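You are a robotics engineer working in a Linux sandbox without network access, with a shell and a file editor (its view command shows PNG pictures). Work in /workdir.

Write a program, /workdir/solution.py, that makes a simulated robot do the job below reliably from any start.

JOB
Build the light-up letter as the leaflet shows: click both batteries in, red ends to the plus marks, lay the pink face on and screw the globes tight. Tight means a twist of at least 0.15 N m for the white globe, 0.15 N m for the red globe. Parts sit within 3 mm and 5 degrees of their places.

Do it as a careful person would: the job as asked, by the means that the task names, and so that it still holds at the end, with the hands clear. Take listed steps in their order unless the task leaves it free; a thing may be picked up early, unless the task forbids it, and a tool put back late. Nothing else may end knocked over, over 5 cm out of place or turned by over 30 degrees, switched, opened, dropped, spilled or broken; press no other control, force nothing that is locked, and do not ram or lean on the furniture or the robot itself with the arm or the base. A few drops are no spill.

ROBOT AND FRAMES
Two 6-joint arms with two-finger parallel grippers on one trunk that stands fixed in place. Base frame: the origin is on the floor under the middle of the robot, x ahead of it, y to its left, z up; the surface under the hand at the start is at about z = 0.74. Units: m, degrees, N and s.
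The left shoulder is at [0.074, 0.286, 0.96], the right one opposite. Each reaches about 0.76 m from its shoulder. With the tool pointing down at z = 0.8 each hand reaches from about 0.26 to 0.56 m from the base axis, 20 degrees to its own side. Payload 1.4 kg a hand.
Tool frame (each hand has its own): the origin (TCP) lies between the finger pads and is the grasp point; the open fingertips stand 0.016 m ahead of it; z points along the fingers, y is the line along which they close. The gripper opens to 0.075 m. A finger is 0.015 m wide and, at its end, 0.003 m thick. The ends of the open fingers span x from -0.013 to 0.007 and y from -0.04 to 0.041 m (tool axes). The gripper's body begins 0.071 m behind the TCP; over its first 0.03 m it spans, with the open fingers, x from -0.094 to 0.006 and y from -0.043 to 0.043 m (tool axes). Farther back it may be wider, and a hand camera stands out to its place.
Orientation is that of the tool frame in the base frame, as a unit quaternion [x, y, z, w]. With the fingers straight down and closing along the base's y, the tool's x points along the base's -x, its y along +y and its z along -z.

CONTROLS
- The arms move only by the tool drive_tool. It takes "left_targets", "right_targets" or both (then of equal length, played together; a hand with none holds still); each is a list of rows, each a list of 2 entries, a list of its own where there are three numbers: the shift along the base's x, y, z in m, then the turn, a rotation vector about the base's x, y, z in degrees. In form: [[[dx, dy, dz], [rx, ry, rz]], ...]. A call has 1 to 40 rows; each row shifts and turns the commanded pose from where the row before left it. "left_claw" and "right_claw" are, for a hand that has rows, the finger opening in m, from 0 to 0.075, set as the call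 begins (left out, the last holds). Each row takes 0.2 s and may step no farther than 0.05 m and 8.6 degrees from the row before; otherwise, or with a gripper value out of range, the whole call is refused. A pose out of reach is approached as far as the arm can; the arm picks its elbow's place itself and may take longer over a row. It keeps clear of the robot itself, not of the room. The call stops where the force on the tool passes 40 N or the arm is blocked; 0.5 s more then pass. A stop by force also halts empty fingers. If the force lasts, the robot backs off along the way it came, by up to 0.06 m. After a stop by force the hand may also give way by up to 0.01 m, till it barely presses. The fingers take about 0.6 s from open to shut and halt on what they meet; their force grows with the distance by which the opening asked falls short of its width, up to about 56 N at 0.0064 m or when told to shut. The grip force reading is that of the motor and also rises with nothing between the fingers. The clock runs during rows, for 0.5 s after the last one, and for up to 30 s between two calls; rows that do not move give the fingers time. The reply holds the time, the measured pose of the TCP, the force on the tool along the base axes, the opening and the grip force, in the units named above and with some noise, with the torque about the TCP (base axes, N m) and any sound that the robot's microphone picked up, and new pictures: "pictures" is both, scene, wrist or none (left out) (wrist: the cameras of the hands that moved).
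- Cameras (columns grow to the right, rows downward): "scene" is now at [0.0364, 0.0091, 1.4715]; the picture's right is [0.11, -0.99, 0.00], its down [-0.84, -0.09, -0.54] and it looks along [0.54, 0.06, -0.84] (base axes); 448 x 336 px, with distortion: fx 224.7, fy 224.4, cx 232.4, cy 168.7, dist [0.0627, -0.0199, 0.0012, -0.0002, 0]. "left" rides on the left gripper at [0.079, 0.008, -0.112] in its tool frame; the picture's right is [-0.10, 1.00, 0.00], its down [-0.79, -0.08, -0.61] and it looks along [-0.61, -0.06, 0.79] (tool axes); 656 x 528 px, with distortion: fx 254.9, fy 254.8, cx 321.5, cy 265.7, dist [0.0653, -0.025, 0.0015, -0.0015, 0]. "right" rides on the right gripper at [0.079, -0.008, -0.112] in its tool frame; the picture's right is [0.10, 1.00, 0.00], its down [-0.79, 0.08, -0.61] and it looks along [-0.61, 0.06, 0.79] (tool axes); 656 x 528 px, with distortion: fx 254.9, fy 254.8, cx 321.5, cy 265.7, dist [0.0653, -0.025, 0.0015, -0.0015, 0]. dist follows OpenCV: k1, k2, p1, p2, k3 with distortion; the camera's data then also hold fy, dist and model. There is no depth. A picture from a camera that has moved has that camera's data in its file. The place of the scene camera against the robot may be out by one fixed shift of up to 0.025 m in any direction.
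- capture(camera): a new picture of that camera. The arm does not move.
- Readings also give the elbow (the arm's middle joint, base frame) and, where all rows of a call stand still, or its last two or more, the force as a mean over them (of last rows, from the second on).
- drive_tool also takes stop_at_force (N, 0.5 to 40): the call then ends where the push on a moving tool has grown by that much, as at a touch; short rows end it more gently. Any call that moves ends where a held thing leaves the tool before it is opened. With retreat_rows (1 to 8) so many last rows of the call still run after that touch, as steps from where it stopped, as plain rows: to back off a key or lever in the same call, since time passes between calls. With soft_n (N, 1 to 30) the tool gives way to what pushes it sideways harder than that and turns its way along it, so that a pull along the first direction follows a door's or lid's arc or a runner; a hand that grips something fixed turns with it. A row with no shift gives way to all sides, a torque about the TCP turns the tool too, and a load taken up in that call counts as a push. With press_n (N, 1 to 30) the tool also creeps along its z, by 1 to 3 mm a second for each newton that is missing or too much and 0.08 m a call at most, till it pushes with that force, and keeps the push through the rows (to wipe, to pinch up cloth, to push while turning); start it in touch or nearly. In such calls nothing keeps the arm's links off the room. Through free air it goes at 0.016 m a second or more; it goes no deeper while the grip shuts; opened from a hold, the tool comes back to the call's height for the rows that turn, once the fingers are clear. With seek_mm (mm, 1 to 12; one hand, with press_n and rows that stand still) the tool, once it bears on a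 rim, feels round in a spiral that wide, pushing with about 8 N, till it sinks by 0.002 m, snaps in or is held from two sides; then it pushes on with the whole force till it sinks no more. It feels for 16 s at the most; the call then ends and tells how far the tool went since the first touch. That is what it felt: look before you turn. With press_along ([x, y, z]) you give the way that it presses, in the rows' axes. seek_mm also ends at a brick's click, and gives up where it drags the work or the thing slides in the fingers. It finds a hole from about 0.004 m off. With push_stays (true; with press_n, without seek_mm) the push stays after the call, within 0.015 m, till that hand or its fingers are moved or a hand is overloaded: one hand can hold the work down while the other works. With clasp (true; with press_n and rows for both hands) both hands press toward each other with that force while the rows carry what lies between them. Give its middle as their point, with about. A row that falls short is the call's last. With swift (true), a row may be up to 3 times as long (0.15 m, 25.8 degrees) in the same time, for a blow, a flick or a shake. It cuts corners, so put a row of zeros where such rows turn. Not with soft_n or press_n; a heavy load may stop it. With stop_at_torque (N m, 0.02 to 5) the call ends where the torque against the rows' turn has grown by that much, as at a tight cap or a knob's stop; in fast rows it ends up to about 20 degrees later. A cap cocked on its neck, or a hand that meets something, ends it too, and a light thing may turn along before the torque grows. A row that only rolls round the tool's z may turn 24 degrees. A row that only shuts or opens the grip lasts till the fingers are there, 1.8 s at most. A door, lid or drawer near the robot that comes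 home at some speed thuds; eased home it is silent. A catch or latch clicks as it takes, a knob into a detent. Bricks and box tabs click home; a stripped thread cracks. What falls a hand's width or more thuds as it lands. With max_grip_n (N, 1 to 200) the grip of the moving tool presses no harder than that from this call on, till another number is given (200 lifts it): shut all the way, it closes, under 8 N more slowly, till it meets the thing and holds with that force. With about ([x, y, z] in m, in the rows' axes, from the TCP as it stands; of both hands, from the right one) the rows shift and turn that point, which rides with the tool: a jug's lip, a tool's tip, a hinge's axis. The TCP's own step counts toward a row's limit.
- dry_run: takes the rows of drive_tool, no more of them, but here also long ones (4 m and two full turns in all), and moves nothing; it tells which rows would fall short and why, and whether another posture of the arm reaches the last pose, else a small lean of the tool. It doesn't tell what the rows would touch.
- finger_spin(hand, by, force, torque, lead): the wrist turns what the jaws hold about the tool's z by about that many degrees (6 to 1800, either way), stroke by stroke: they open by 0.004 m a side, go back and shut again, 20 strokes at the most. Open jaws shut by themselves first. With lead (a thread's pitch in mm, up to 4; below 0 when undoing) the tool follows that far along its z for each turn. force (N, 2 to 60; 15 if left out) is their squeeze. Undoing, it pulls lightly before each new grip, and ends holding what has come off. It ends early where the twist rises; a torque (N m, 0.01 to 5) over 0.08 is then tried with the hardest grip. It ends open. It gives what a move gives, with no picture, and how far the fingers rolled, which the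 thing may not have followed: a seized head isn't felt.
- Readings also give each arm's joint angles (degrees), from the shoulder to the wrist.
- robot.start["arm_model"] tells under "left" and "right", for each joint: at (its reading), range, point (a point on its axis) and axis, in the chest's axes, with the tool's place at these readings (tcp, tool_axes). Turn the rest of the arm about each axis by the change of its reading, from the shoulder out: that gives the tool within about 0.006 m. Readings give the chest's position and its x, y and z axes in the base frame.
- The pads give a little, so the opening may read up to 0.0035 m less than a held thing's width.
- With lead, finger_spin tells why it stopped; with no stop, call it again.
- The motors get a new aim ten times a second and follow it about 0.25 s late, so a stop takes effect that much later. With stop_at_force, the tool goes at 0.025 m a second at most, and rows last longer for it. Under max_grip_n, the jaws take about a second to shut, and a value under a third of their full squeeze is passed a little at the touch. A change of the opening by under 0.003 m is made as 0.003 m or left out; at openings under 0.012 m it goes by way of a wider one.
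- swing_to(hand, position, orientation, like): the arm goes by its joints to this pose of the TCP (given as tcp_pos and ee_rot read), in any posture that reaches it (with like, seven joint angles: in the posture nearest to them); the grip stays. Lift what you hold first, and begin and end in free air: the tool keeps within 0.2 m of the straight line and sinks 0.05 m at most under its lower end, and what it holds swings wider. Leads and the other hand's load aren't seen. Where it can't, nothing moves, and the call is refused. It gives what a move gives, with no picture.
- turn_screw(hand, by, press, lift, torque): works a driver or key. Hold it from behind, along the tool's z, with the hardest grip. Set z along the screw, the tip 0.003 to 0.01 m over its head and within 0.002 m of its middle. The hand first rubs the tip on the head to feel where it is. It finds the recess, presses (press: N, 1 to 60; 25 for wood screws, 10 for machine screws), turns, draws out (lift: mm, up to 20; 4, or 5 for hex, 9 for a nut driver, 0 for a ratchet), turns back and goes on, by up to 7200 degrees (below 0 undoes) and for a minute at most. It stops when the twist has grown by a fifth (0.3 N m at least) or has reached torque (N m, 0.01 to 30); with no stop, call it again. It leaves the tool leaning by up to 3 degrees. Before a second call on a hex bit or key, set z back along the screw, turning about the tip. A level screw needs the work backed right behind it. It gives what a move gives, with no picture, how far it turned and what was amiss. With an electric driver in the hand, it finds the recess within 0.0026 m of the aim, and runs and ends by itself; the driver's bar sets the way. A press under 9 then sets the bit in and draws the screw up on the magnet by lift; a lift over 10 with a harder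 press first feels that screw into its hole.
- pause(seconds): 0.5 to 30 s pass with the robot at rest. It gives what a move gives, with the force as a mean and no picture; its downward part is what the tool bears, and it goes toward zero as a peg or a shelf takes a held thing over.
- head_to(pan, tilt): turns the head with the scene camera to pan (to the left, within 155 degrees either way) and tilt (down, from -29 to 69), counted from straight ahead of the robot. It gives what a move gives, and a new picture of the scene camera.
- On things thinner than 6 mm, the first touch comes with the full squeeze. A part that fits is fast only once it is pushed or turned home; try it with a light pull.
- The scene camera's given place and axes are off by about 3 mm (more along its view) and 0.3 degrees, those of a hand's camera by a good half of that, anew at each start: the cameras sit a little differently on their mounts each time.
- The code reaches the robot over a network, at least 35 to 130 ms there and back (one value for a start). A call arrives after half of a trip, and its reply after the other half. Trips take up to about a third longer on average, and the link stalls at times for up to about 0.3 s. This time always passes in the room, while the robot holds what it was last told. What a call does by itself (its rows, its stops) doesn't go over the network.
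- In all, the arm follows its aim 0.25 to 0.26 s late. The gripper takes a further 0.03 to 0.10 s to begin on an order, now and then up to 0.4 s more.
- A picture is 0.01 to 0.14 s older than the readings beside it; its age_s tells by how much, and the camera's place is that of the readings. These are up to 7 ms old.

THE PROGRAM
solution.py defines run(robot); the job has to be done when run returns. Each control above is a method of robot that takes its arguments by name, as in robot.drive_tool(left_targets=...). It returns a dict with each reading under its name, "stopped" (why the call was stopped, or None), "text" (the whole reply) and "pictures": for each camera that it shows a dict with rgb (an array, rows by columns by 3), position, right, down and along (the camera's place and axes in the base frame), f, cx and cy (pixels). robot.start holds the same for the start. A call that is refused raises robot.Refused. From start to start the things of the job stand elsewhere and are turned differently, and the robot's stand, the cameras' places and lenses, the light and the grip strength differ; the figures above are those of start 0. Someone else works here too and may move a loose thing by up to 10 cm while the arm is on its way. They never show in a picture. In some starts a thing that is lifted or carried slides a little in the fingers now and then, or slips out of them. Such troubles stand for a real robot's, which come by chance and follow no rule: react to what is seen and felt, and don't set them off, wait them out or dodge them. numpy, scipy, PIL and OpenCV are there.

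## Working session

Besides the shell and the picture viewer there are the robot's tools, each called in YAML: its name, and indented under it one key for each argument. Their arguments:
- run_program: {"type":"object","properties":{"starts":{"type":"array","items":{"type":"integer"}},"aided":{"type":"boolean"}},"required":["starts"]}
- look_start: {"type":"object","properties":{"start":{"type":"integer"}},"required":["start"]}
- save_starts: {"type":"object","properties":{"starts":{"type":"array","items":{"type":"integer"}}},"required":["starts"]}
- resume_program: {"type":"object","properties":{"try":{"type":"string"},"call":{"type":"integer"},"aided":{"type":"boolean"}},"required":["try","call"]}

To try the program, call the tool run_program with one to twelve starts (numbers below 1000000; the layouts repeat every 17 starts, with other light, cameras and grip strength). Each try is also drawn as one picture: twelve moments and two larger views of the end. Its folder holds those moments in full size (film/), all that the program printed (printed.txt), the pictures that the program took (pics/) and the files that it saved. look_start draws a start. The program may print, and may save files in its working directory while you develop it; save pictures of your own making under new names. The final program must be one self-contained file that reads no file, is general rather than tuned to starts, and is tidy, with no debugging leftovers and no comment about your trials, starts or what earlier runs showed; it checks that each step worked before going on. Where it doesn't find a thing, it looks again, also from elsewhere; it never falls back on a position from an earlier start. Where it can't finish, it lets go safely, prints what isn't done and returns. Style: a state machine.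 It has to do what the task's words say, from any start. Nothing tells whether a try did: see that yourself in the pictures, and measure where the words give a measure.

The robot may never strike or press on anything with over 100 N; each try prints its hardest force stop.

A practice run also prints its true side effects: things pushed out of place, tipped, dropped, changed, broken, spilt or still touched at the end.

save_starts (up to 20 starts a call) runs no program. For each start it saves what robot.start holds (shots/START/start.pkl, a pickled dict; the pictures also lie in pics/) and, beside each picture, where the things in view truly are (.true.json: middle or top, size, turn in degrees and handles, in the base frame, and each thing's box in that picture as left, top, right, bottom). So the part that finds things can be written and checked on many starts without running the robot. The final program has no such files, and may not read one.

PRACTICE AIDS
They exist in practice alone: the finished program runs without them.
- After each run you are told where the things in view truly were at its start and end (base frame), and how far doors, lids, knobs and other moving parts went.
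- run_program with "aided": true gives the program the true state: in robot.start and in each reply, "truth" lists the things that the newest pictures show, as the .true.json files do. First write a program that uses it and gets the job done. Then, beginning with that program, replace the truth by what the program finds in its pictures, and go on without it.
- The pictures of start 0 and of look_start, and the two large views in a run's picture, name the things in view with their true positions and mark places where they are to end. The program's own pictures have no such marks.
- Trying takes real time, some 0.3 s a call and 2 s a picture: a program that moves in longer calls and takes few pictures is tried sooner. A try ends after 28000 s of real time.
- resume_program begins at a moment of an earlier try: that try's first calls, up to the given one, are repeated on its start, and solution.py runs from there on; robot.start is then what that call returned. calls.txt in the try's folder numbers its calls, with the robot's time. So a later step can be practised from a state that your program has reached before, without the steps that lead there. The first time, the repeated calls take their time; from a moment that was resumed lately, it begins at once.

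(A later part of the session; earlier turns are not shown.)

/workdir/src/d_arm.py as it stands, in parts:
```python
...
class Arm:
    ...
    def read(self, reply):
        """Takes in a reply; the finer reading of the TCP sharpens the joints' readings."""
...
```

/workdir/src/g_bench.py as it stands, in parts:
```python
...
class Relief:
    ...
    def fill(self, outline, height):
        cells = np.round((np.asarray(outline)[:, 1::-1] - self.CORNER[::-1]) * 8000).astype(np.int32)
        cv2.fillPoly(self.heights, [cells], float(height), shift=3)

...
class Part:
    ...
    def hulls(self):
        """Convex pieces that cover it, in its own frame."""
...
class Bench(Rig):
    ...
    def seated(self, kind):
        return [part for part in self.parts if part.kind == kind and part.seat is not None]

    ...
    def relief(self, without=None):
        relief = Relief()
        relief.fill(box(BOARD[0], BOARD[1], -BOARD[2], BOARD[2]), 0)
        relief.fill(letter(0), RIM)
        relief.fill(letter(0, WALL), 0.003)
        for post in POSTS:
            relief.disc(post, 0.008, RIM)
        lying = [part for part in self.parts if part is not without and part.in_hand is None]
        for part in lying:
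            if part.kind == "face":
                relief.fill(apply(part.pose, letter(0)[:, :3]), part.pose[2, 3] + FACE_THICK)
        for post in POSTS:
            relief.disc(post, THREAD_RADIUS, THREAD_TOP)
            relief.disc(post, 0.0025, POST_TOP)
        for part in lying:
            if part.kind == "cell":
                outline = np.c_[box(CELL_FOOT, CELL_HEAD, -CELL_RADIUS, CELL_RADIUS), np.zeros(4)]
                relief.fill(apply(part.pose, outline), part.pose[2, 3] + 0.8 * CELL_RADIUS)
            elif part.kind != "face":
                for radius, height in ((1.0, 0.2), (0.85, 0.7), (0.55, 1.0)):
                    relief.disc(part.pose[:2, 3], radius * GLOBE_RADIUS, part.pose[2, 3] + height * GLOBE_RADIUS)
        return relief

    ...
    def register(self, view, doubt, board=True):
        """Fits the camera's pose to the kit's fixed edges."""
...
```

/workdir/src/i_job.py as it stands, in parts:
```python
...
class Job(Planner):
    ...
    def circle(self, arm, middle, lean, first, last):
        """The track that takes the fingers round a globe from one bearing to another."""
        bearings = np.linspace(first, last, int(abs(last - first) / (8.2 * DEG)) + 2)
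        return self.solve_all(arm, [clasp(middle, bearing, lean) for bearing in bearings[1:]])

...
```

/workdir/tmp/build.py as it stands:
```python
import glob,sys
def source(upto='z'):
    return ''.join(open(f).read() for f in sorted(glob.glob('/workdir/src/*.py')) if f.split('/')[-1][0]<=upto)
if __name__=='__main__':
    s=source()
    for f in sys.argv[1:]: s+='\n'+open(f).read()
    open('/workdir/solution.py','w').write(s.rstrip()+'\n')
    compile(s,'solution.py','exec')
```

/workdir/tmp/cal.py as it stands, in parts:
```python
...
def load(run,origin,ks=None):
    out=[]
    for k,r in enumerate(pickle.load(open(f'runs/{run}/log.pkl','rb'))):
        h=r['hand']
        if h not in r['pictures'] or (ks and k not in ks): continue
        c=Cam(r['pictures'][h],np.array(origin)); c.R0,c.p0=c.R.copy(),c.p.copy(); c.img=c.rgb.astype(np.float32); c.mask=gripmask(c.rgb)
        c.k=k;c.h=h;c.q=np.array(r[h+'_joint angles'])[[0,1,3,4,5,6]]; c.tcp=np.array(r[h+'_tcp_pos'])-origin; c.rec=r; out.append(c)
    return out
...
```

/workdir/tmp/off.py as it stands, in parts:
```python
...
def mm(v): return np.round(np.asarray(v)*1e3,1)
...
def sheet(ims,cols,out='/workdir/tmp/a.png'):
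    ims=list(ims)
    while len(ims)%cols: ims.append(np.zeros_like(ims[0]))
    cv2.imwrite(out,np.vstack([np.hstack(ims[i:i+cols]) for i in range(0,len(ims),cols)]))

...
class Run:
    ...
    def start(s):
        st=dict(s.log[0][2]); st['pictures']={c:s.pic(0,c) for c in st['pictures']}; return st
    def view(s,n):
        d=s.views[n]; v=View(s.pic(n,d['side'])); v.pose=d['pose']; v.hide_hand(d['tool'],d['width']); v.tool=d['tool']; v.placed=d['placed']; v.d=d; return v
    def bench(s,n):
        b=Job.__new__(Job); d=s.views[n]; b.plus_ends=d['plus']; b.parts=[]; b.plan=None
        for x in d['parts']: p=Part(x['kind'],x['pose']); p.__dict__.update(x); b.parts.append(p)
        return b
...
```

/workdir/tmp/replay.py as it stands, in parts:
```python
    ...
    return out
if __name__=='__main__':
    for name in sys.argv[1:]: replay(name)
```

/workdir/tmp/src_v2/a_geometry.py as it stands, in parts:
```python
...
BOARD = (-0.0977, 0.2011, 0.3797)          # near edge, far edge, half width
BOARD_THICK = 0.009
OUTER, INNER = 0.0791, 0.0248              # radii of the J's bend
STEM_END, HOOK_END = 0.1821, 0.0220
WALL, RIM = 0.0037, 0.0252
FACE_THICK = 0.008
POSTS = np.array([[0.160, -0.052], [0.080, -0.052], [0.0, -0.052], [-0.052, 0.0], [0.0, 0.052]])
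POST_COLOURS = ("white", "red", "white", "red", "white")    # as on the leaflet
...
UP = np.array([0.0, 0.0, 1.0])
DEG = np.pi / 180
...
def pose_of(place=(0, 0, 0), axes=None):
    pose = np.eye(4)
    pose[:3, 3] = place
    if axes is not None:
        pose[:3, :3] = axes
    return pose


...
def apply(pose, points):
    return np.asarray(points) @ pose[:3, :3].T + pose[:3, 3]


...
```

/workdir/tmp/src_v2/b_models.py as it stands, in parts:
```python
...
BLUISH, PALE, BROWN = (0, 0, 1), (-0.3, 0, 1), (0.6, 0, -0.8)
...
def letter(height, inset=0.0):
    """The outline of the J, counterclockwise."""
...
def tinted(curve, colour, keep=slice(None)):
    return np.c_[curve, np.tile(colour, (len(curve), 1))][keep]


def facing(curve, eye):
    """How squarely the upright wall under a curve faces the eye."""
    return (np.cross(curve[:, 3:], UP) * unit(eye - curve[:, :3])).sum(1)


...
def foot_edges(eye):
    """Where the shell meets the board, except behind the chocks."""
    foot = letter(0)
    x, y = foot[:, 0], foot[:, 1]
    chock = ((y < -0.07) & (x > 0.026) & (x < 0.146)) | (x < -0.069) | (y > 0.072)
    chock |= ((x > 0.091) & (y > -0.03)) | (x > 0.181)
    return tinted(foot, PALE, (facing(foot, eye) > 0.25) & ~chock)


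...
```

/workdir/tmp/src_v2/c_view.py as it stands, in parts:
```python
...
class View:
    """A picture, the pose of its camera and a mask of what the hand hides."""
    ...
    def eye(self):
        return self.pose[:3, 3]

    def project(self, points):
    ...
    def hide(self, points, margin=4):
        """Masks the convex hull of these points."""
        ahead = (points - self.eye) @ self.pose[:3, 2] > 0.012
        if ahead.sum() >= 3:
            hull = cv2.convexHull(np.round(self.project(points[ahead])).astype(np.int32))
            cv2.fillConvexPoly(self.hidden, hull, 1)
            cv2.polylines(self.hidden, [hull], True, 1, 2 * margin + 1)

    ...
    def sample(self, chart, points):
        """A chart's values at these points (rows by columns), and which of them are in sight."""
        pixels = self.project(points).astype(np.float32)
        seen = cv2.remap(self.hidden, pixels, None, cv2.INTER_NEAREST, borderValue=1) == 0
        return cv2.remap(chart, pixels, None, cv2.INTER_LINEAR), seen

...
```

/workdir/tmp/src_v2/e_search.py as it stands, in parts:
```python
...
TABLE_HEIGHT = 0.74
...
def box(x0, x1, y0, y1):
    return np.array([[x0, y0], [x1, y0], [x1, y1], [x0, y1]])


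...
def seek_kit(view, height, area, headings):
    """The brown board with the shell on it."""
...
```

View /workdir/tmp/a.png

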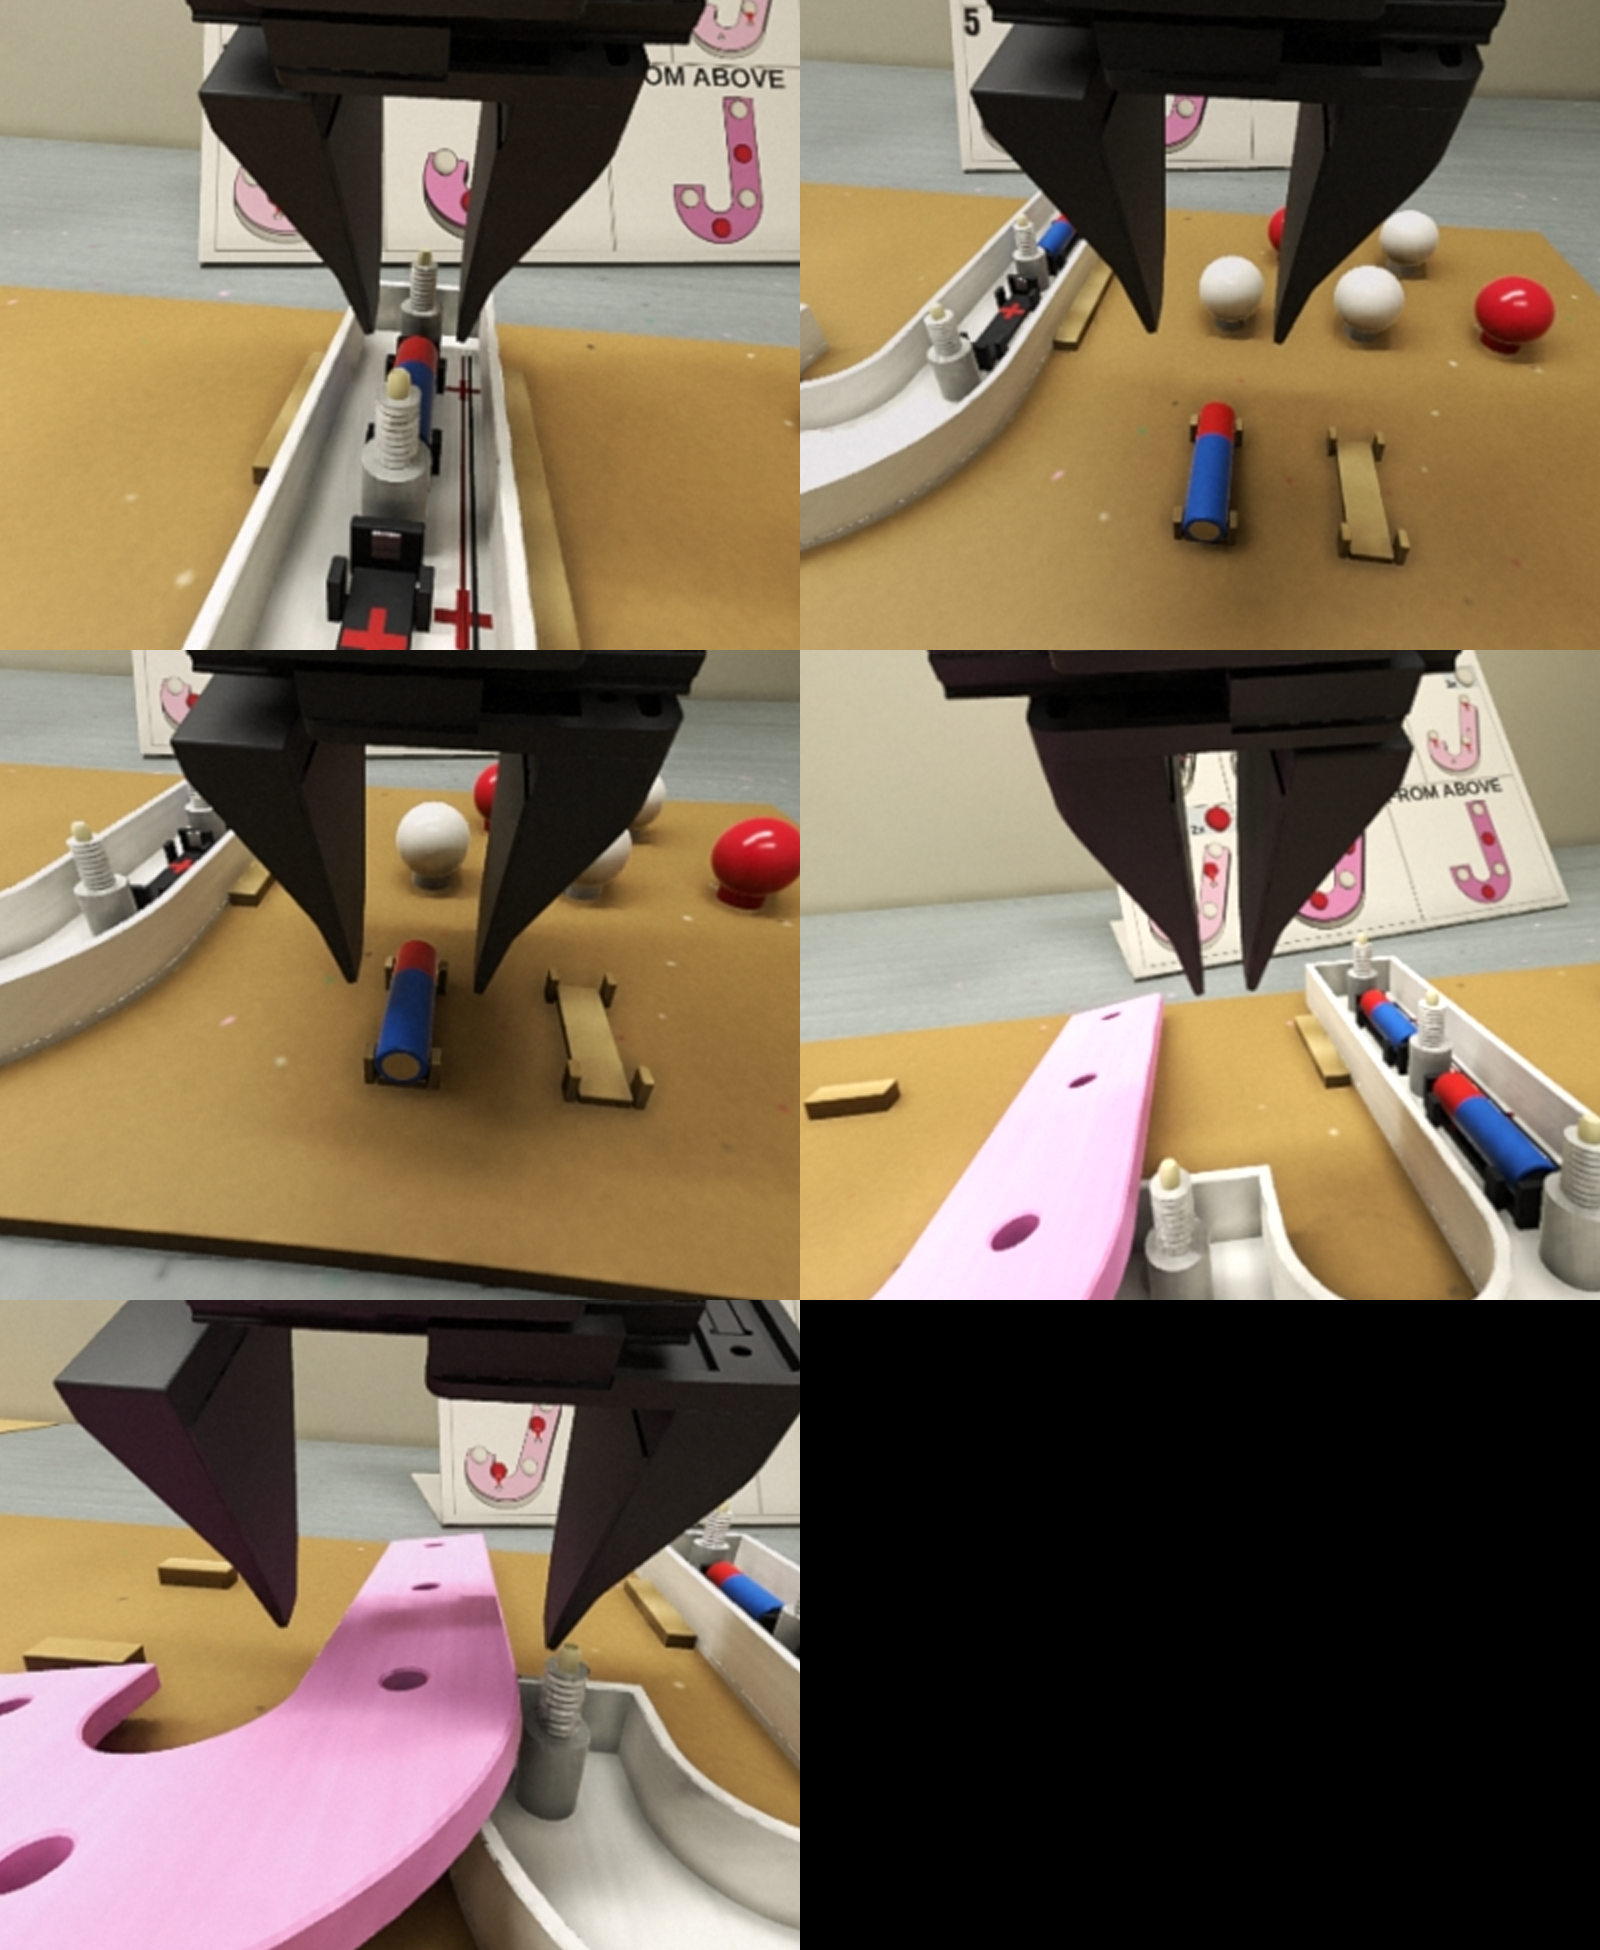

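```bash
cd /workdir; cat > tmp/stats.py <<'EOF'
import re,sys,glob,numpy as np
np.set_printoptions(precision=1,suppress=True,linewidth=200)
num=lambda s:np.array(s.split(),float)
S={}
for d in sorted(sum([glob.glob('runs/%03d_*'%int(a)) for a in sys.argv[1:]],[])):
    st=kind=None; k=0
    for l in open(d+'/trace.txt'):
        if l.startswith('=='):
            w=l.split(); st=w[1]; k=0
            if st=='approach': kind=re.sub(r'\d|None','',w[4]); desc=' '.join(w[4:])
            continue
        m=re.match(r'\s+(stroke|press) (\d+) .*?err \[(.*?)\] \[(.*?)\].*F \[(.*?)\].* w ([\d.]+)',l)
        if m:
            S.setdefault((st,kind if kind not in('white','red') else 'globe',m[1],k),[]).append(np.r_[num(m[3]),num(m[5])[2],float(m[6])]); k+=1
        m=re.match(r'\s+fit (\w+) held (\d+) ([\d.]+) by \[(.*?)\] \[(.*?)\]',l)
        if m and (np.abs(num(m[4])).max()>2.2 or np.abs(num(m[5])).max()>2.5 or float(m[3])<.7): print(d[5:],desc,l.strip()[:150])
for key,v in S.items():
    v=np.array(v); print(key,len(v),'mean',v.mean(0),'sd',v.std(0),'min',v.min(0),'max',v.max(0))
EOF
python3 tmp/stats.py 30 32; grep -E "^== (appr|choose)" -A3 runs/032_start105/trace.txt | grep -E "appr|fit" | cut -c1-170 | head -30
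```

```text
030_start2 face0 left lean 10 b -0 cost 0.7 fit face held 164 0.87 by [0.2 0.7 -5.4] [-0.2 0.2 0.1] at [-3.2 -1.0 72.6] [-0.3 0.3 -0.2] true [-4.0 -1.0 72.0] yaw 0.0 tilt 0
030_start5 cell1 right lean 10 b -0 cost 3.6 fit cell held 21 0.53 by [-0.6 0.3 1.6] [-0.0 18.6 -0.2] at [39.7 -54.6 75.5] [-1.0 10.2 -0.0] true [40.5 -52.0 14.0] yaw 0.0 tilt 4
030_start5 cell1 right lean 10 b -0 cost 3.6 fit cell held 19 0.47 by [-0.3 0.3 1.3] [-0.1 19.0 -0.0] at [41.1 -53.2 38.6] [-0.5 9.3 0.2] true [41.5 -52.0 14.0] yaw 0.0 tilt 5
030_start5 cell1 right lean 10 b -0 cost 3.6 fit cell held 18 0.45 by [-0.9 0.2 1.7] [-0.0 18.7 0.1] at [41.7 -51.9 39.4] [-0.1 8.9 0.0] true [41.5 -52.0 13.0] yaw 0.0 tilt 6
030_start5 cell1 right lean 10 b -0 cost 3.6 fit cell held 20 0.50 by [-0.6 0.3 1.6] [-0.1 19.0 0.1] at [42.5 -51.2 41.0] [-0.1 9.0 0.2] true [41.5 -52.0 13.0] yaw 0.0 tilt 6
030_start5 cell1 right lean 10 b 1 cost 3.5 fit cell held 27 0.54 by [0.7 0.1 -1.4] [-0.0 2.5 -0.0] at [41.5 -54.7 67.6] [-1.0 -6.2 0.0] true [39.5 -52.0 31.0] yaw 1.0 tilt 5
030_start5 cell1 right lean 10 b 1 cost 3.5 fit cell held 23 0.52 by [-0.1 0.1 -0.1] [0.0 0.4 -0.0] at [41.4 -52.4 36.2] [-0.3 -9.2 0.1] true [41.5 -53.0 22.0] yaw 1.0 tilt 8
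030_start5 cell1 right lean 10 b 1 cost 3.5 fit cell held 23 0.46 by [1.2 0.2 -0.5] [0.0 -1.4 -0.1] at [44.1 -52.1 37.8] [-0.0 -11.3 0.0] true [41.5 -53.0 22.0] yaw 1.0 tilt 9
030_start5 cell1 right lean 10 b 1 cost 3.5 fit cell held 22 0.44 by [0.0 0.0 -0.1] [-0.0 0.3 0.0] at [42.6 -52.7 38.5] [0.0 -9.8 0.1] true [40.5 -52.0 22.0] yaw 1.0 tilt 9
030_start5 cell1 right lean 10 b 1 cost 3.6 fit cell held 23 0.48 by [0.2 0.2 -0.2] [-0.0 8.2 -0.2] at [38.7 -54.5 69.0] [-0.8 -0.6 0.1] true [40.5 -53.0 16.0] yaw 0.0 tilt 7
030_start5 cell1 right lean 10 b 1 cost 3.6 fit cell held 23 0.48 by [0.2 0.2 -0.3] [0.0 7.8 -0.1] at [42.8 -52.6 37.5] [-0.1 -2.2 -0.1] true [41.5 -52.0 16.0] yaw 0.0 tilt 8
030_start5 cell1 right lean 10 b 1 cost 3.6 fit cell held 19 0.40 by [0.5 0.2 -0.4] [-0.0 8.4 -0.1] at [42.8 -52.2 37.0] [-0.2 -1.5 -0.0] true [41.5 -53.0 15.0] yaw 0.0 tilt 8
030_start5 cell1 right lean 10 b 1 cost 3.6 fit cell held 19 0.40 by [0.1 0.2 -0.2] [0.0 7.6 -0.1] at [43.3 -51.3 39.2] [-0.1 -2.4 -0.1] true [41.5 -52.0 15.0] yaw 0.0 tilt 8
030_start5 cell1 right lean 10 b 1 cost 3.6 fit cell held 14 0.32 by [1.2 0.4 0.3] [-0.1 10.5 -0.2] at [41.3 -56.2 71.3] [-0.9 1.7 0.3] true [39.5 -52.0 16.0] yaw -1.0 tilt 6
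030_start5 cell1 right lean 10 b 1 cost 3.6 fit cell held 16 0.36 by [1.2 0.3 0.4] [-0.1 11.1 -0.1] at [42.8 -54.5 35.1] [-0.6 1.5 0.2] true [39.5 -52.0 16.0] yaw -1.0 tilt 6
030_start5 cell1 right lean 10 b 1 cost 3.6 fit cell held 17 0.39 by [1.6 0.3 0.2] [-0.0 6.2 -0.0] at [44.3 -51.6 39.4] [-0.0 -3.7 -0.0] true [39.5 -53.0 15.0] yaw -1.0 tilt 6
030_start5 cell1 right lean 10 b 1 cost 3.6 fit cell held 14 0.32 by [1.8 0.2 0.4] [0.0 7.7 0.0] at [45.1 -52.6 38.8] [-0.0 -2.2 -0.1] true [39.5 -52.0 15.0] yaw -1.0 tilt 6
030_start7 face0 left lean 10 b 0 cost 0.8 fit face held 180 0.90 by [0.0 -0.1 -5.2] [-0.6 -0.4 -0.1] at [0.2 -0.1 51.6] [-0.6 -0.1 -0.1] true [-0.0 -1.0 52.0] yaw 0.0 tilt 1
032_start104 red1 right lean 30 b 23 cost 2.1 fit red held 22 0.69 by [0.1 0.1 -0.2] [0.0 0.0 0.0] at [80.6 -52.4 77.1]  true [82.5 -51.0 78.0] yaw -53.0 tilt 0
('pick', 'cell', 'stroke', 0) 42 mean [-0.3 -0.2  0.2  0.8 32.6] sd [0.9 0.6 1.1 0.9 3.5] min [-2.6 -1.8 -2.3 -0.8 24.1] max [ 1.5  1.   2.4  3.5 34.4]
('pick', 'cell', 'stroke', 1) 40 mean [-0.4  0.1 -2.4 -1.9 13. ] sd [1.4 0.9 3.8 1.7 0.2] min [ -5.3  -2.3 -18.6 -10.4  12.8] max [ 1.9  2.   0.8  0.2 13.7]
('click_in', 'cell', 'press', 0) 40 mean [ 0.1 -0.5 -5.2  8.8 13. ] sd [1.6 1.2 1.3 1.4 0.2] min [ -2.7  -3.3 -10.5   4.8  12.8] max [ 4.7  1.5 -2.8 11.  13.6]
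('click_in', 'cell', 'stroke', 1) 36 mean [ 0.4  0.1 -0.7 -1.1 24. ] sd [0.8 0.5 1.6 0.8 0.1] min [-1.  -0.8 -3.2 -3.2 23.8] max [ 2.9  1.4  5.7  0.2 24.2]
('pick', 'face', 'stroke', 0) 18 mean [-0.3  0.   0.1  0.9 74.9] sd [0.9 0.5 1.1 0.7 0.1] min [-1.9 -1.2 -1.3 -0.4 74.6] max [ 1.3  1.   3.1  2.1 75.1]
('pick', 'face', 'stroke', 1) 18 mean [-1.9  0.1 -3.2 -2.3 53.2] sd [1.  0.9 1.  0.7 0.1] min [-4.8 -2.1 -5.5 -3.8 52.9] max [-0.1  2.1 -1.8 -1.5 53.4]
('lay_on', 'face', 'press', 0) 17 mean [-0.5  0.   1.2  3.4 53.2] sd [0.8 0.5 0.8 0.8 0.1] min [-2.4 -1.3  0.2  1.7 52.9] max [ 0.6  0.9  2.8  5.3 53.4]
('lay_on', 'face', 'stroke', 1) 17 mean [ 1.2 -0.1  1.4 -1.1 68.2] sd [1.2 0.7 1.4 0.8 0.1] min [-0.6 -1.  -1.3 -2.7 67.9] max [ 5.4  1.5  4.9  0.  68.4]
('pick', 'globe', 'stroke', 0) 81 mean [-0.5 -0.1  0.5  0.8 55.1] sd [0.8 0.6 1.  0.7 0.2] min [-2.5 -1.8 -1.7 -1.6 54.6] max [ 2.3  1.3  3.9  2.3 55.5]
('pick', 'globe', 'stroke', 1) 81 mean [-0.4  0.1 -1.6 -1.2 32.2] sd [0.8 0.6 1.3 0.8 0.2] min [-2.1 -1.3 -5.6 -3.9 31.6] max [ 1.5  1.5  1.9  0.2 32.6]
('start_thread', 'globe', 'press', 0) 85 mean [-0.8 -0.8 -1.2  3.6 32.1] sd [0.9 1.1 1.8 1.1 0.2] min [-3.  -3.2 -3.3  1.4 31.7] max [ 2.   1.6  7.3  7.2 32.6]
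('start_thread', 'globe', 'press', 1) 81 mean [-1.1  0.2 -2.   3.7 32.1] sd [2.1 1.  2.  1.  0.2] min [-4.8 -1.8 -7.3  1.8 31.7] max [14.   4.8 10.9  7.6 32.6]
('start_thread', 'globe', 'stroke', 2) 18 mean [ 0.3  0.3  0.3 -0.6 46.1] sd [0.6 0.7 1.6 0.5 0.3] min [-1.5 -1.2 -1.6 -1.7 45.6] max [ 1.5  1.6  3.8  0.3 46.5]
('push_home', 'cell', 'press', 0) 7 mean [ 1.2 -0.2  1.9 14.5  0. ] sd [0.8 0.5 2.2 1.  0. ] min [ 0.2 -1.  -1.8 12.8  0. ] max [ 2.3  0.8  4.8 16.2  0. ]
('push_home', 'cell', 'stroke', 1) 7 mean [ 0.2  0.2 -1.5 -1.3  0. ] sd [0.8 0.5 1.1 0.8 0. ] min [-0.9 -0.6 -2.9 -2.8  0. ] max [ 1.4  0.9  0.3 -0.4  0. ]
('push_home', 'cell', 'press', 2) 6 mean [ 0.9 -0.5  2.9 15.4  0. ] sd [1.5 1.  1.  0.6 0. ] min [-1.1 -2.3  1.2 14.6  0. ] max [ 3.2  0.9  4.1 16.5  0. ]
('push_home', 'cell', 'stroke', 3) 6 mean [ 0.2  0.1 -2.9 -0.7  0. ] sd [0.8 0.7 1.7 0.5 0. ] min [-0.9 -0.8 -6.2 -1.4  0. ] max [ 1.3  1.5 -0.9  0.2  0. ]
('push_home', 'cell', 'press', 4) 5 mean [ 0.7 -1.2  3.2 16.   0. ] sd [1.9 0.7 0.9 1.8 0. ] min [-1.7 -2.   1.6 14.   0. ] max [ 3.7  0.1  4.1 19.   0. ]
('push_home', 'cell', 'stroke', 5) 5 mean [ 0.3 -0.3 -4.8 -0.8  0. ] sd [0.9 0.5 3.9 0.3 0. ] min [ -0.5  -1.  -11.8  -1.2   0. ] max [ 1.6  0.3 -1.2 -0.2  0. ]
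('click_in', 'cell', 'press', 1) 4 mean [ 3.2 -2.6 -7.6 10.4 13.2] sd [1.2 1.2 2.6 0.8 0.1] min [  1.7  -3.8 -10.8   9.3  13. ] max [ 4.7 -1.3 -3.6 11.3 13.3]
('click_in', 'cell', 'stroke', 2) 4 mean [ 3.3  2.5  5.2 -0.9 24.3] sd [0.4 0.5 0.9 1.  0.1] min [ 2.9  1.9  3.6 -2.4 24.1] max [ 3.9  3.3  5.9  0.3 24.4]
== approach 14 t=26.4 cell0 right lean 10 b -0 cost 0.9
     fit cell  74 0.97 by [0.0 -0.6 -0.1] [0.0 1.4 0.3] at [-33.3 -165.3 11.6] [0.0 1.2 0.1] true [-32.5 -165.0 11.0] yaw 0.0 tilt 0
     fit white  12 0.26 by [7.2 -6.1 0.3] [0.0 0.0 0.0] at [196.2 -336.1 21.3]  true [137.5 -270.0 21.0] yaw -90.0 tilt 0
== approach 33 t=59.3 cell1 right lean 10 b -0 cost 0.7
     fit cell  74 0.97 by [1.0 -0.1 0.7] [0.0 0.4 0.8] at [-32.5 -220.4 12.8] [0.0 1.2 0.4] true [-32.5 -219.0 11.0] yaw 0.0 tilt 0
== approach 51 t=88.3 face0 left lean 20 b -6 cost 1.6
     fit face  103 0.46 by [-1.2 0.6 1.0] [0.1 0.9 5.7] at [25.0 255.4 12.9] [0.2 -0.4 -0.0] true [-0.0 256.0 10.0] yaw 0.0 tilt 0
     fit face  210 1.00 by [-10.1 3.4 3.5] [0.4 -0.4 -0.1] at [-0.1 255.4 11.5] [0.4 -0.4 -0.1] true [-0.0 256.0 10.0] yaw 0.0 tilt 0
== approach 54 t=95.5 face0 left lean 20 b -0 cost 1.7
     fit white  16 0.38 by [-0.3 -5.2 0.1] [0.0 0.0 0.0] at [50.7 -23.2 21.1]  true [67.5 -164.0 21.0] yaw -90.0 tilt 0
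== approach 73 t=127.1 white0 right lean 20 b 3 cost 1.0
     fit white  57 0.95 by [0.7 -1.0 0.1] [0.0 0.0 0.0] at [67.5 -235.1 21.1]  true [67.5 -235.0 21.0] yaw -90.0 tilt 0
== approach 92 t=164.8 white2 right lean 10 b -1 cost 0.4
     fit white  60 1.00 by [0.7 -0.9 0.1] [0.0 0.0 0.0] at [137.5 -270.2 21.1]  true [137.5 -270.0 21.0] yaw -90.0 tilt 0
== approach 111 t=201.2 white4 right lean 10 b 14 cost 0.4
     fit white  60 1.00 by [1.8 0.5 0.2] [0.0 0.0 0.0] at [69.4 -165.2 21.2]  true [67.5 -165.0 21.0] yaw -90.0 tilt 0
== approach 130 t=236.0 red1 right lean 10 b -6 cost 0.4
     fit red  60 1.00 by [-1.1 -0.5 -0.1] [0.0 0.0 0.0] at [70.1 -304.6 20.9]  true [67.5 -305.0 21.0] yaw -90.0 tilt 0
== approach 150 t=275.4 red3 right lean 10 b 7 cost 0.4
     fit red  60 1.00 by [1.7 1.4 0.1] [0.0 0.0 0.0] at [140.3 -198.4 21.1]  true [138.5 -200.0 21.0] yaw -90.0 tilt 0
```

```bash
cd /workdir/tmp; cat > t34.py <<'EOF'
from off import *
import collections
res=collections.defaultdict(list)
for name in ['32_%d'%k for k in (100,102,104,106,109,110)]+['30_7']:
    R=Run(name)
    for n,d in R.views.items():
        b=R.bench(n)
        if not b.seated('face'): continue
        v=R.view(n)
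        for p in b.parts:
            if p.in_hand is not None:
                for h in p.hulls(): v.hide(apply(d['tool']@p.in_hand,h),5)
        row=[]
        for z in (.0252,.0256,.026,.0264,.0268,.0272):
            b.seated('face')[0].pose=pose_of(UP*z)
            m=b.register(v,np.diag([2e-3]*3+[.7*DEG]*3)**2,False); row.append(m.share)
        if m.inliers>70: res[name].append(row)
    print(name,len(res[name]),np.mean(res[name],0))
EOF
python3 t34.py
cat > t35.py <<'EOF'
from off import *
R=Run('32_102'); ims=[]
for n,d in R.views.items():
    print(n,d['side'],mm(R.view(n).eye),d['placed'])
EOF
python3 t35.py | head -50; grep -h -A7 "== lay_on" ../runs/032*/trace.txt | grep "fit face" | cut -c1-150
```

```text
32_100 10 [0.9667 0.9614 0.9346 0.9255 0.9176 0.9029]
32_102 12 [0.9409 0.948  0.9534 0.942  0.9251 0.9108]
32_104 10 [0.9673 0.9628 0.9498 0.9392 0.9281 0.9148]
32_106 13 [0.9614 0.9608 0.954  0.9476 0.9367 0.9013]
32_109 11 [0.945  0.9404 0.9238 0.9116 0.9014 0.8712]
32_110 13 [0.9501 0.9548 0.9699 0.9722 0.9621 0.9484]
30_7 23 [0.9701 0.973  0.9599 0.9532 0.8952 0.8839]
3 left [-81.8 203.5 308.4] True
5 left [  0.4 148.8 200.9] True
7 left [-75.1  69.7 180.5] True
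10 right [ -69.3 -192.2  307.6] True
12 right [  16.2 -147.9  203.7] True
14 right [-74.1 -71.7 178.9] True
16 right [-149.8 -169.3  170.5] True
18 right [-146.4 -173.2  113.4] True
24 right [ -7.4 -59.8 152.7] True
26 right [ -7.5 -58.2 103.7] True
30 right [ -9.4 -60.8  99.1] True
33 right [ -6.3 -59.1 105.7] True
38 right [  3.4 -58.3 130.2] True
41 right [-129.5 -225.3  189.1] True
43 right [-129.9 -227.6  132.1] True
49 right [-72.7 -60.2 169.3] True
51 right [-74.1 -60.5 125.6] True
56 right [-59.7 -58.3 148.2] True
59 left [-83.1 213.9 174.7] True
61 left [-84.7 213.2 115.7] True
67 left [-86.3 -39.7 173.1] True
70 left [-86.3 -41.6 152. ] True
75 left [-87.4 -40.7 152.6] True
78 right [ -48.6 -209.2  153.3] True
80 right [ -48.  -209.6  110.6] True
87 right [  75.7 -144.9  154.6] True
91 right [  74.1 -142.4  138. ] True
99 right [ -21.  -254.1  219.5] True
101 right [ -26.2 -256.4  148.5] True
107 right [ -49.1 -139.8  222.1] True
109 right [ -49.2 -136.2  175.3] True
117 right [  25.2 -285.3  204.4] True
120 right [  26.6 -287.2  133.1] True
126 right [-37.3 -57.1 199.6] True
129 right [-40.7 -53.9 154.8] True
137 right [  28.5 -228.6  202.4] True
139 right [  29.4 -230.9  129.3] True
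145 right [  15.1 -147.4  203.8] True
147 right [  14.5 -143.6  158.2] True
155 right [ -28.6 -313.1  220.1] True
157 right [ -28.2 -311.9  148.9] True
163 right [-84.3 -95.5 219.6] True
165 right [-86.5 -92.7 175.7] True
     fit face  194 0.93 by [-0.2 0.3 -0.9] [0.4 -0.0 0.0] at [0.3 -0.9 26.2] [0.1 -0.2 -0.0] true [-0.0 -1.0 26.0] yaw 0.0 tilt 0
     fit face  185 0.89 by [0.2 -0.2 -2.2] [0.3 0.2 -0.1] at [1.1 -0.5 26.1] [0.0 -0.2 -0.4] true [-0.0 0.0 26.0] yaw 0.0 tilt 0
     fit face  190 0.94 by [0.6 1.1 -1.0] [0.4 -0.0 0.0] at [-1.0 0.1 26.5] [-0.0 -0.2 -0.2] true [-1.0 1.0 26.0] yaw 0.0 tilt 0
     fit face  194 0.96 by [0.5 -1.5 -2.3] [0.3 -0.0 -0.1] at [1.3 -0.5 26.2] [0.2 -0.4 0.0] true [-0.0 0.0 26.0] yaw -1.0 tilt 0
     fit face  193 0.93 by [-0.2 0.2 -0.2] [0.2 -0.3 -0.1] at [-1.1 0.4 26.4] [0.1 -0.2 -0.1] true [-1.0 0.0 26.0] yaw 0.0 tilt 0
     fit face  188 0.92 by [0.8 0.6 -1.5] [0.0 -0.5 0.1] at [0.2 0.7 26.0] [0.1 -0.4 -0.1] true [1.0 1.0 26.0] yaw 0.0 tilt 0
     fit face  180 0.91 by [0.4 -0.1 -0.2] [0.0 -0.4 -0.1] at [-0.0 0.4 26.5] [-0.0 -0.2 -0.2] true [-0.0 1.0 26.0] yaw 0.0 tilt 0
     fit face  194 0.93 by [0.0 -0.1 -1.9] [0.2 -0.2 -0.1] at [0.2 -0.3 26.5] [0.1 -0.2 -0.2] true [-0.0 0.0 26.0] yaw 0.0 tilt 0
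     fit face  185 0.89 by [0.3 0.6 -1.7] [0.1 0.0 -0.1] at [0.1 -0.2 26.7] [-0.0 -0.1 -0.2] true [1.0 1.0 26.0] yaw 0.0 tilt 0
     fit face  194 0.93 by [-0.4 -0.2 -1.2] [-0.0 -0.1 -0.1] at [-0.5 0.2 26.1] [0.0 -0.2 -0.1] true [-1.0 0.0 26.0] yaw 0.0 tilt 0
     fit face  186 0.89 by [0.5 0.1 0.0] [0.2 -0.1 -0.0] at [-0.1 -0.4 26.4] [0.0 -0.2 -0.0] true [-0.0 0.0 26.0] yaw 0.0 tilt 0
     fit face  191 0.92 by [-0.2 -0.0 -0.5] [-0.1 0.0 -0.1] at [-0.0 0.5 26.8] [0.0 -0.0 -0.2] true [-0.0 1.0 26.0] yaw 0.0 tilt 0
```

```bash
cd /workdir/tmp; cat > t36.py <<'EOF'
from off import *
def flat(v,z,x0,x1,y0,y1,s=3):
    xs=np.arange(x1,x0,-1/s)/1e3; ys=np.arange(y1,y0,-1/s)/1e3
    g=np.stack(np.meshgrid(xs,ys,[z],indexing='ij'),-1)[:,:,0]
    im=cv2.remap(v.image[...,::-1].astype(np.uint8),v.project(g).astype(np.float32),None,cv2.INTER_CUBIC)
    for x in range(x0//20*20+20,x1,20):
        for y in range(y0//20*20+20,y1,20):
            p=(int((y1-y)*s),int((x1-x)*s)); cv2.circle(im,p,1,(255,0,0),-1)
            if x%40==0 and y%40==0: cv2.putText(im,'%d,%d'%(x,y),p,0,.33,(255,255,255),1)
    return im
if __name__=='__main__':
    ims=[]
    for name in ['32_%d'%k for k in range(100,112)]:
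        R=Run(name)
        for n,d in R.views.items():
            b=R.bench(n); v=R.view(n)
            if b.seated('face') and d['placed']:
                pts=np.array([[[-.05,.25,.01],[.15,.2,.01],[0,.31,.01]]]); seen=v.sample(v.hidden,pts)[1]
                if seen.all(): ims.append((np.linalg.norm(v.eye-[.04,.25,0])/v.eye[2],name,n))
    ims.sort(); print(ims[:6])
    R=Run('32_102')
    a=[flat(Run(nm).view(n),.010,-100,200,130,390) for _,nm,n in ims[:2]]
    sheet(a+[flat(R.view(10),.006,-100,200,-150,110),flat(R.view(3),.006,-100,200,-150,110)],2)
EOF
python3 t36.py
```

```text
[(np.float64(1.6236436175187028), '32_100', 128), (np.float64(1.6438415984664476), '32_109', 126), (np.float64(2.4318231314348067), '32_103', 158), (np.float64(2.526405694227699), '32_111', 81), (np.float64(2.6830351344916648), '32_111', 84), (np.float64(3.5539747836168134), '32_109', 151)]
```

View /workdir/tmp/a.png

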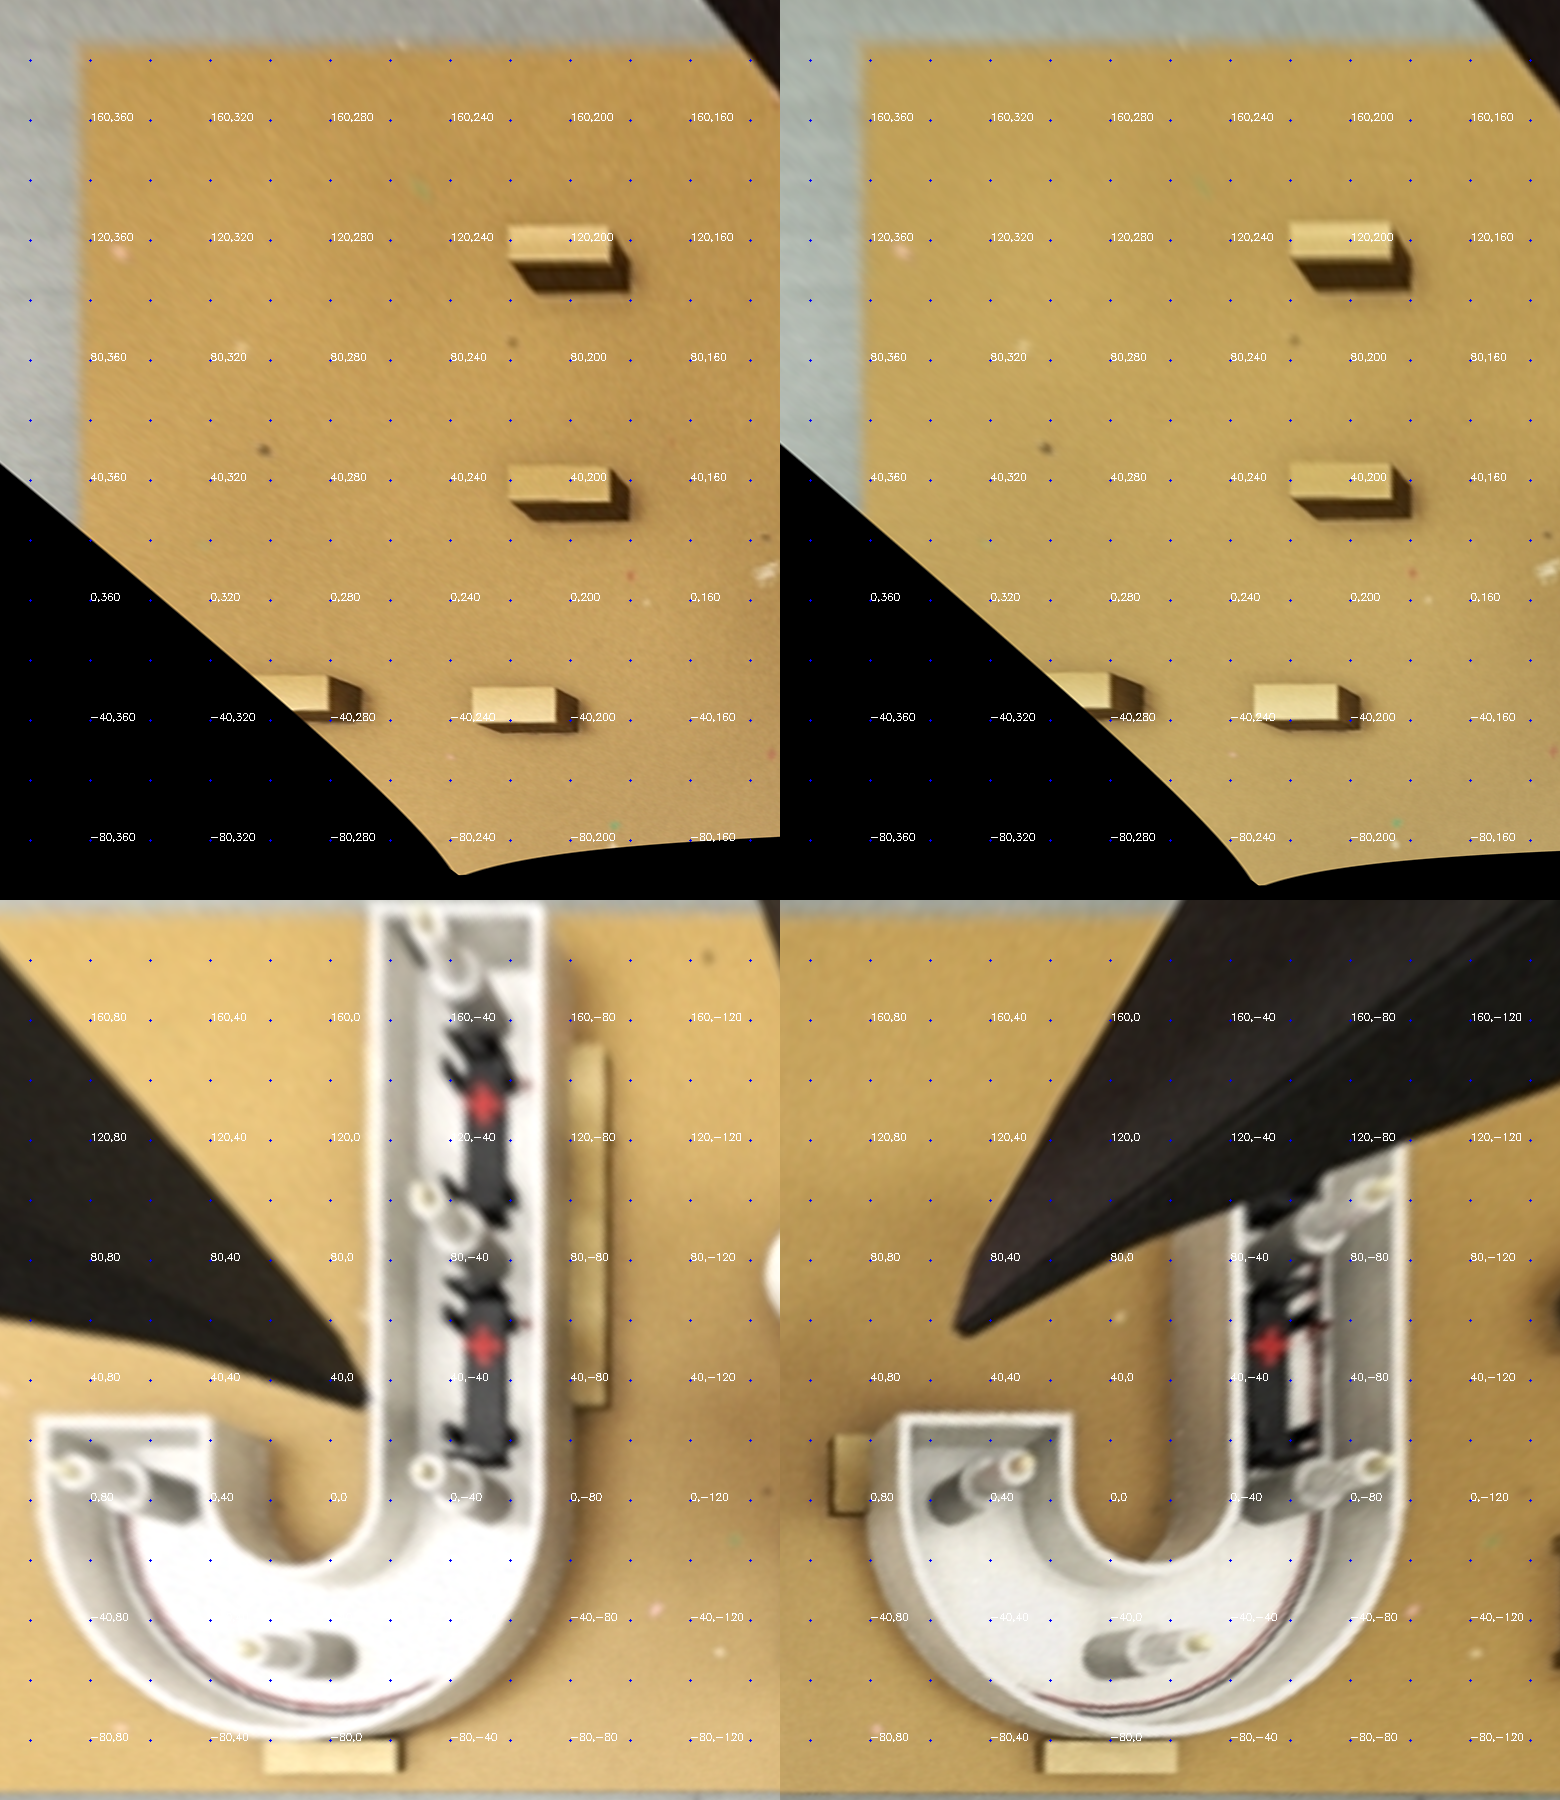

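```bash
cd /workdir; cp -r src tmp/src_v3; python3 - <<'EOF'
def edit(p,*pairs):
    s=open(p).read()
    for a,b in pairs:
        assert s.count(a)==1,(p,a,s.count(a)); s=s.replace(a,b)
    open(p,'w').write(s)
edit('src/a_geometry.py',
('''BOARD_THICK = 0.009
''','''BOARD_THICK = 0.009
# Blocks glued to the board (x from, x to, y from, y to, height): the shell's chocks and the face's rests.
BLOCKS = np.array([[29, 152, -91, -80, 6], [91, 152, -24, -13, 6], [-91, -80, -23, 23, 6], [-6, 22, 80, 91, 6],
                   [183, 194, -74, -30, 6], [112, 124, 186, 220, 9], [33, 45, 186, 220, 9],
                   [-42, -30, 205, 233, 9], [-38, -26, 280, 308, 9]]) / 1000
'''),
('FACE_THICK = 0.008\n','FACE_THICK, FACE_SEAT = 0.008, 0.0256\n'))
edit('src/b_models.py',
('''    """Where the shell meets the board, except behind the chocks."""
    foot = letter(0)
    x, y = foot[:, 0], foot[:, 1]
    chock = ((y < -0.07) & (x > 0.026) & (x < 0.146)) | (x < -0.069) | (y > 0.072)
    chock |= ((x > 0.091) & (y > -0.03)) | (x > 0.181)
    return tinted(foot, PALE, (facing(foot, eye) > 0.25) & ~chock)
''','''    """Where the shell meets the board."""
    foot = letter(0)
    return tinted(foot, PALE, facing(foot, eye) > 0.25)
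'''))
edit('src/g_bench.py',
('''        relief.fill(letter(0), RIM)
''','''        for *sides, height in BLOCKS:
            relief.fill(box(*sides), height)
        relief.fill(letter(0), RIM)
'''))
EOF
cd tmp; cat > t37.py <<'EOF'
from off import *
for name in ['32_%d'%k for k in (100,102,104,106,109,110)]:
    R=Run(name); out=[]
    for n,d in R.views.items():
        b=R.bench(n); v=R.view(n)
        for p in b.parts:
            if p.in_hand is not None:
                for h in p.hulls(): v.hide(apply(d['tool']@p.in_hand,h),5)
        m=b.register(v,np.diag([1e-3]*3+[.4*DEG]*3)**2,False)
        if m.inliers>60: out.append((m.inliers,m.share))
    print(name,np.mean(out,0),np.min(out,0))
EOF
python3 t37.py; cp -r ../src /tmp/src_new; cp src_v3/* ../src/; python3 t37.py; cp /tmp/src_new/* ../src/; rm -r /tmp/src_new
cat > t38.py <<'EOF'
from off import *
for k in range(17):
    st=pickle.load(open('/workdir/shots/%d/start.pkl'%k,'rb')); v=View(st['pictures']['scene'])
    r=seek_kit(v,TABLE_HEIGHT+BOARD_THICK,(np.array([.42,0]),(.25,.35)),np.arange(-40,41,4)*DEG)
    sc,h,pl=r; pk=np.unravel_index(sc.argmax(),sc.shape); far=np.linalg.norm(pl-pl[pk],axis=2)>.05
    print(k,'%.2f %.2f'%(sc.max(),sc[far].max()),pl[pk],h[pk]/DEG)
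EOF
python3 t38.py
```

```text
32_100 [183.4      0.9667] [69.      0.8964]
32_102 [159.6389   0.9536] [62.      0.8353]
32_104 [174.2188   0.9723] [62.      0.9263]
32_106 [163.9714   0.9644] [70.      0.8741]
32_109 [182.       0.9586] [68.      0.8639]
32_110 [167.7838   0.9542] [61.      0.8446]
32_100 [177.0645   0.9599] [63.      0.8854]
32_102 [157.3611   0.9475] [62.      0.8182]
32_104 [171.8125   0.9634] [62.      0.9119]
32_106 [161.8      0.9565] [69.      0.8488]
32_109 [179.4839   0.9526] [68.      0.8523]
32_110 [165.6216   0.9506] [61.    0.84]
0 0.50 0.27 [0.45  0.005 0.749] 0.0
1 0.55 0.33 [ 0.51  -0.045  0.749] 0.0
2 0.60 0.28 [0.45  0.125 0.749] 0.0
3 0.56 0.31 [ 0.4   -0.05   0.749] 0.0
4 0.50 0.27 [0.45  0.015 0.749] 0.0
5 0.56 0.31 [0.405 0.07  0.749] 0.0
6 0.63 0.35 [0.385 0.055 0.749] 0.0
7 0.53 0.25 [0.445 0.155 0.749] 0.0
8 0.40 0.25 [0.455 0.06  0.749] 0.0
9 0.57 0.33 [ 0.405 -0.005  0.749] 0.0
10 0.61 0.37 [0.345 0.075 0.749] 0.0
11 0.66 0.39 [0.29  0.015 0.749] 0.0
12 0.47 0.26 [0.385 0.005 0.749] 0.0
13 0.54 0.33 [0.36  0.12  0.749] 0.0
14 0.72 0.35 [0.45  0.105 0.749] 0.0
15 0.42 0.21 [0.435 0.155 0.749] 0.0
16 0.63 0.39 [ 0.335 -0.04   0.749] 0.0
```

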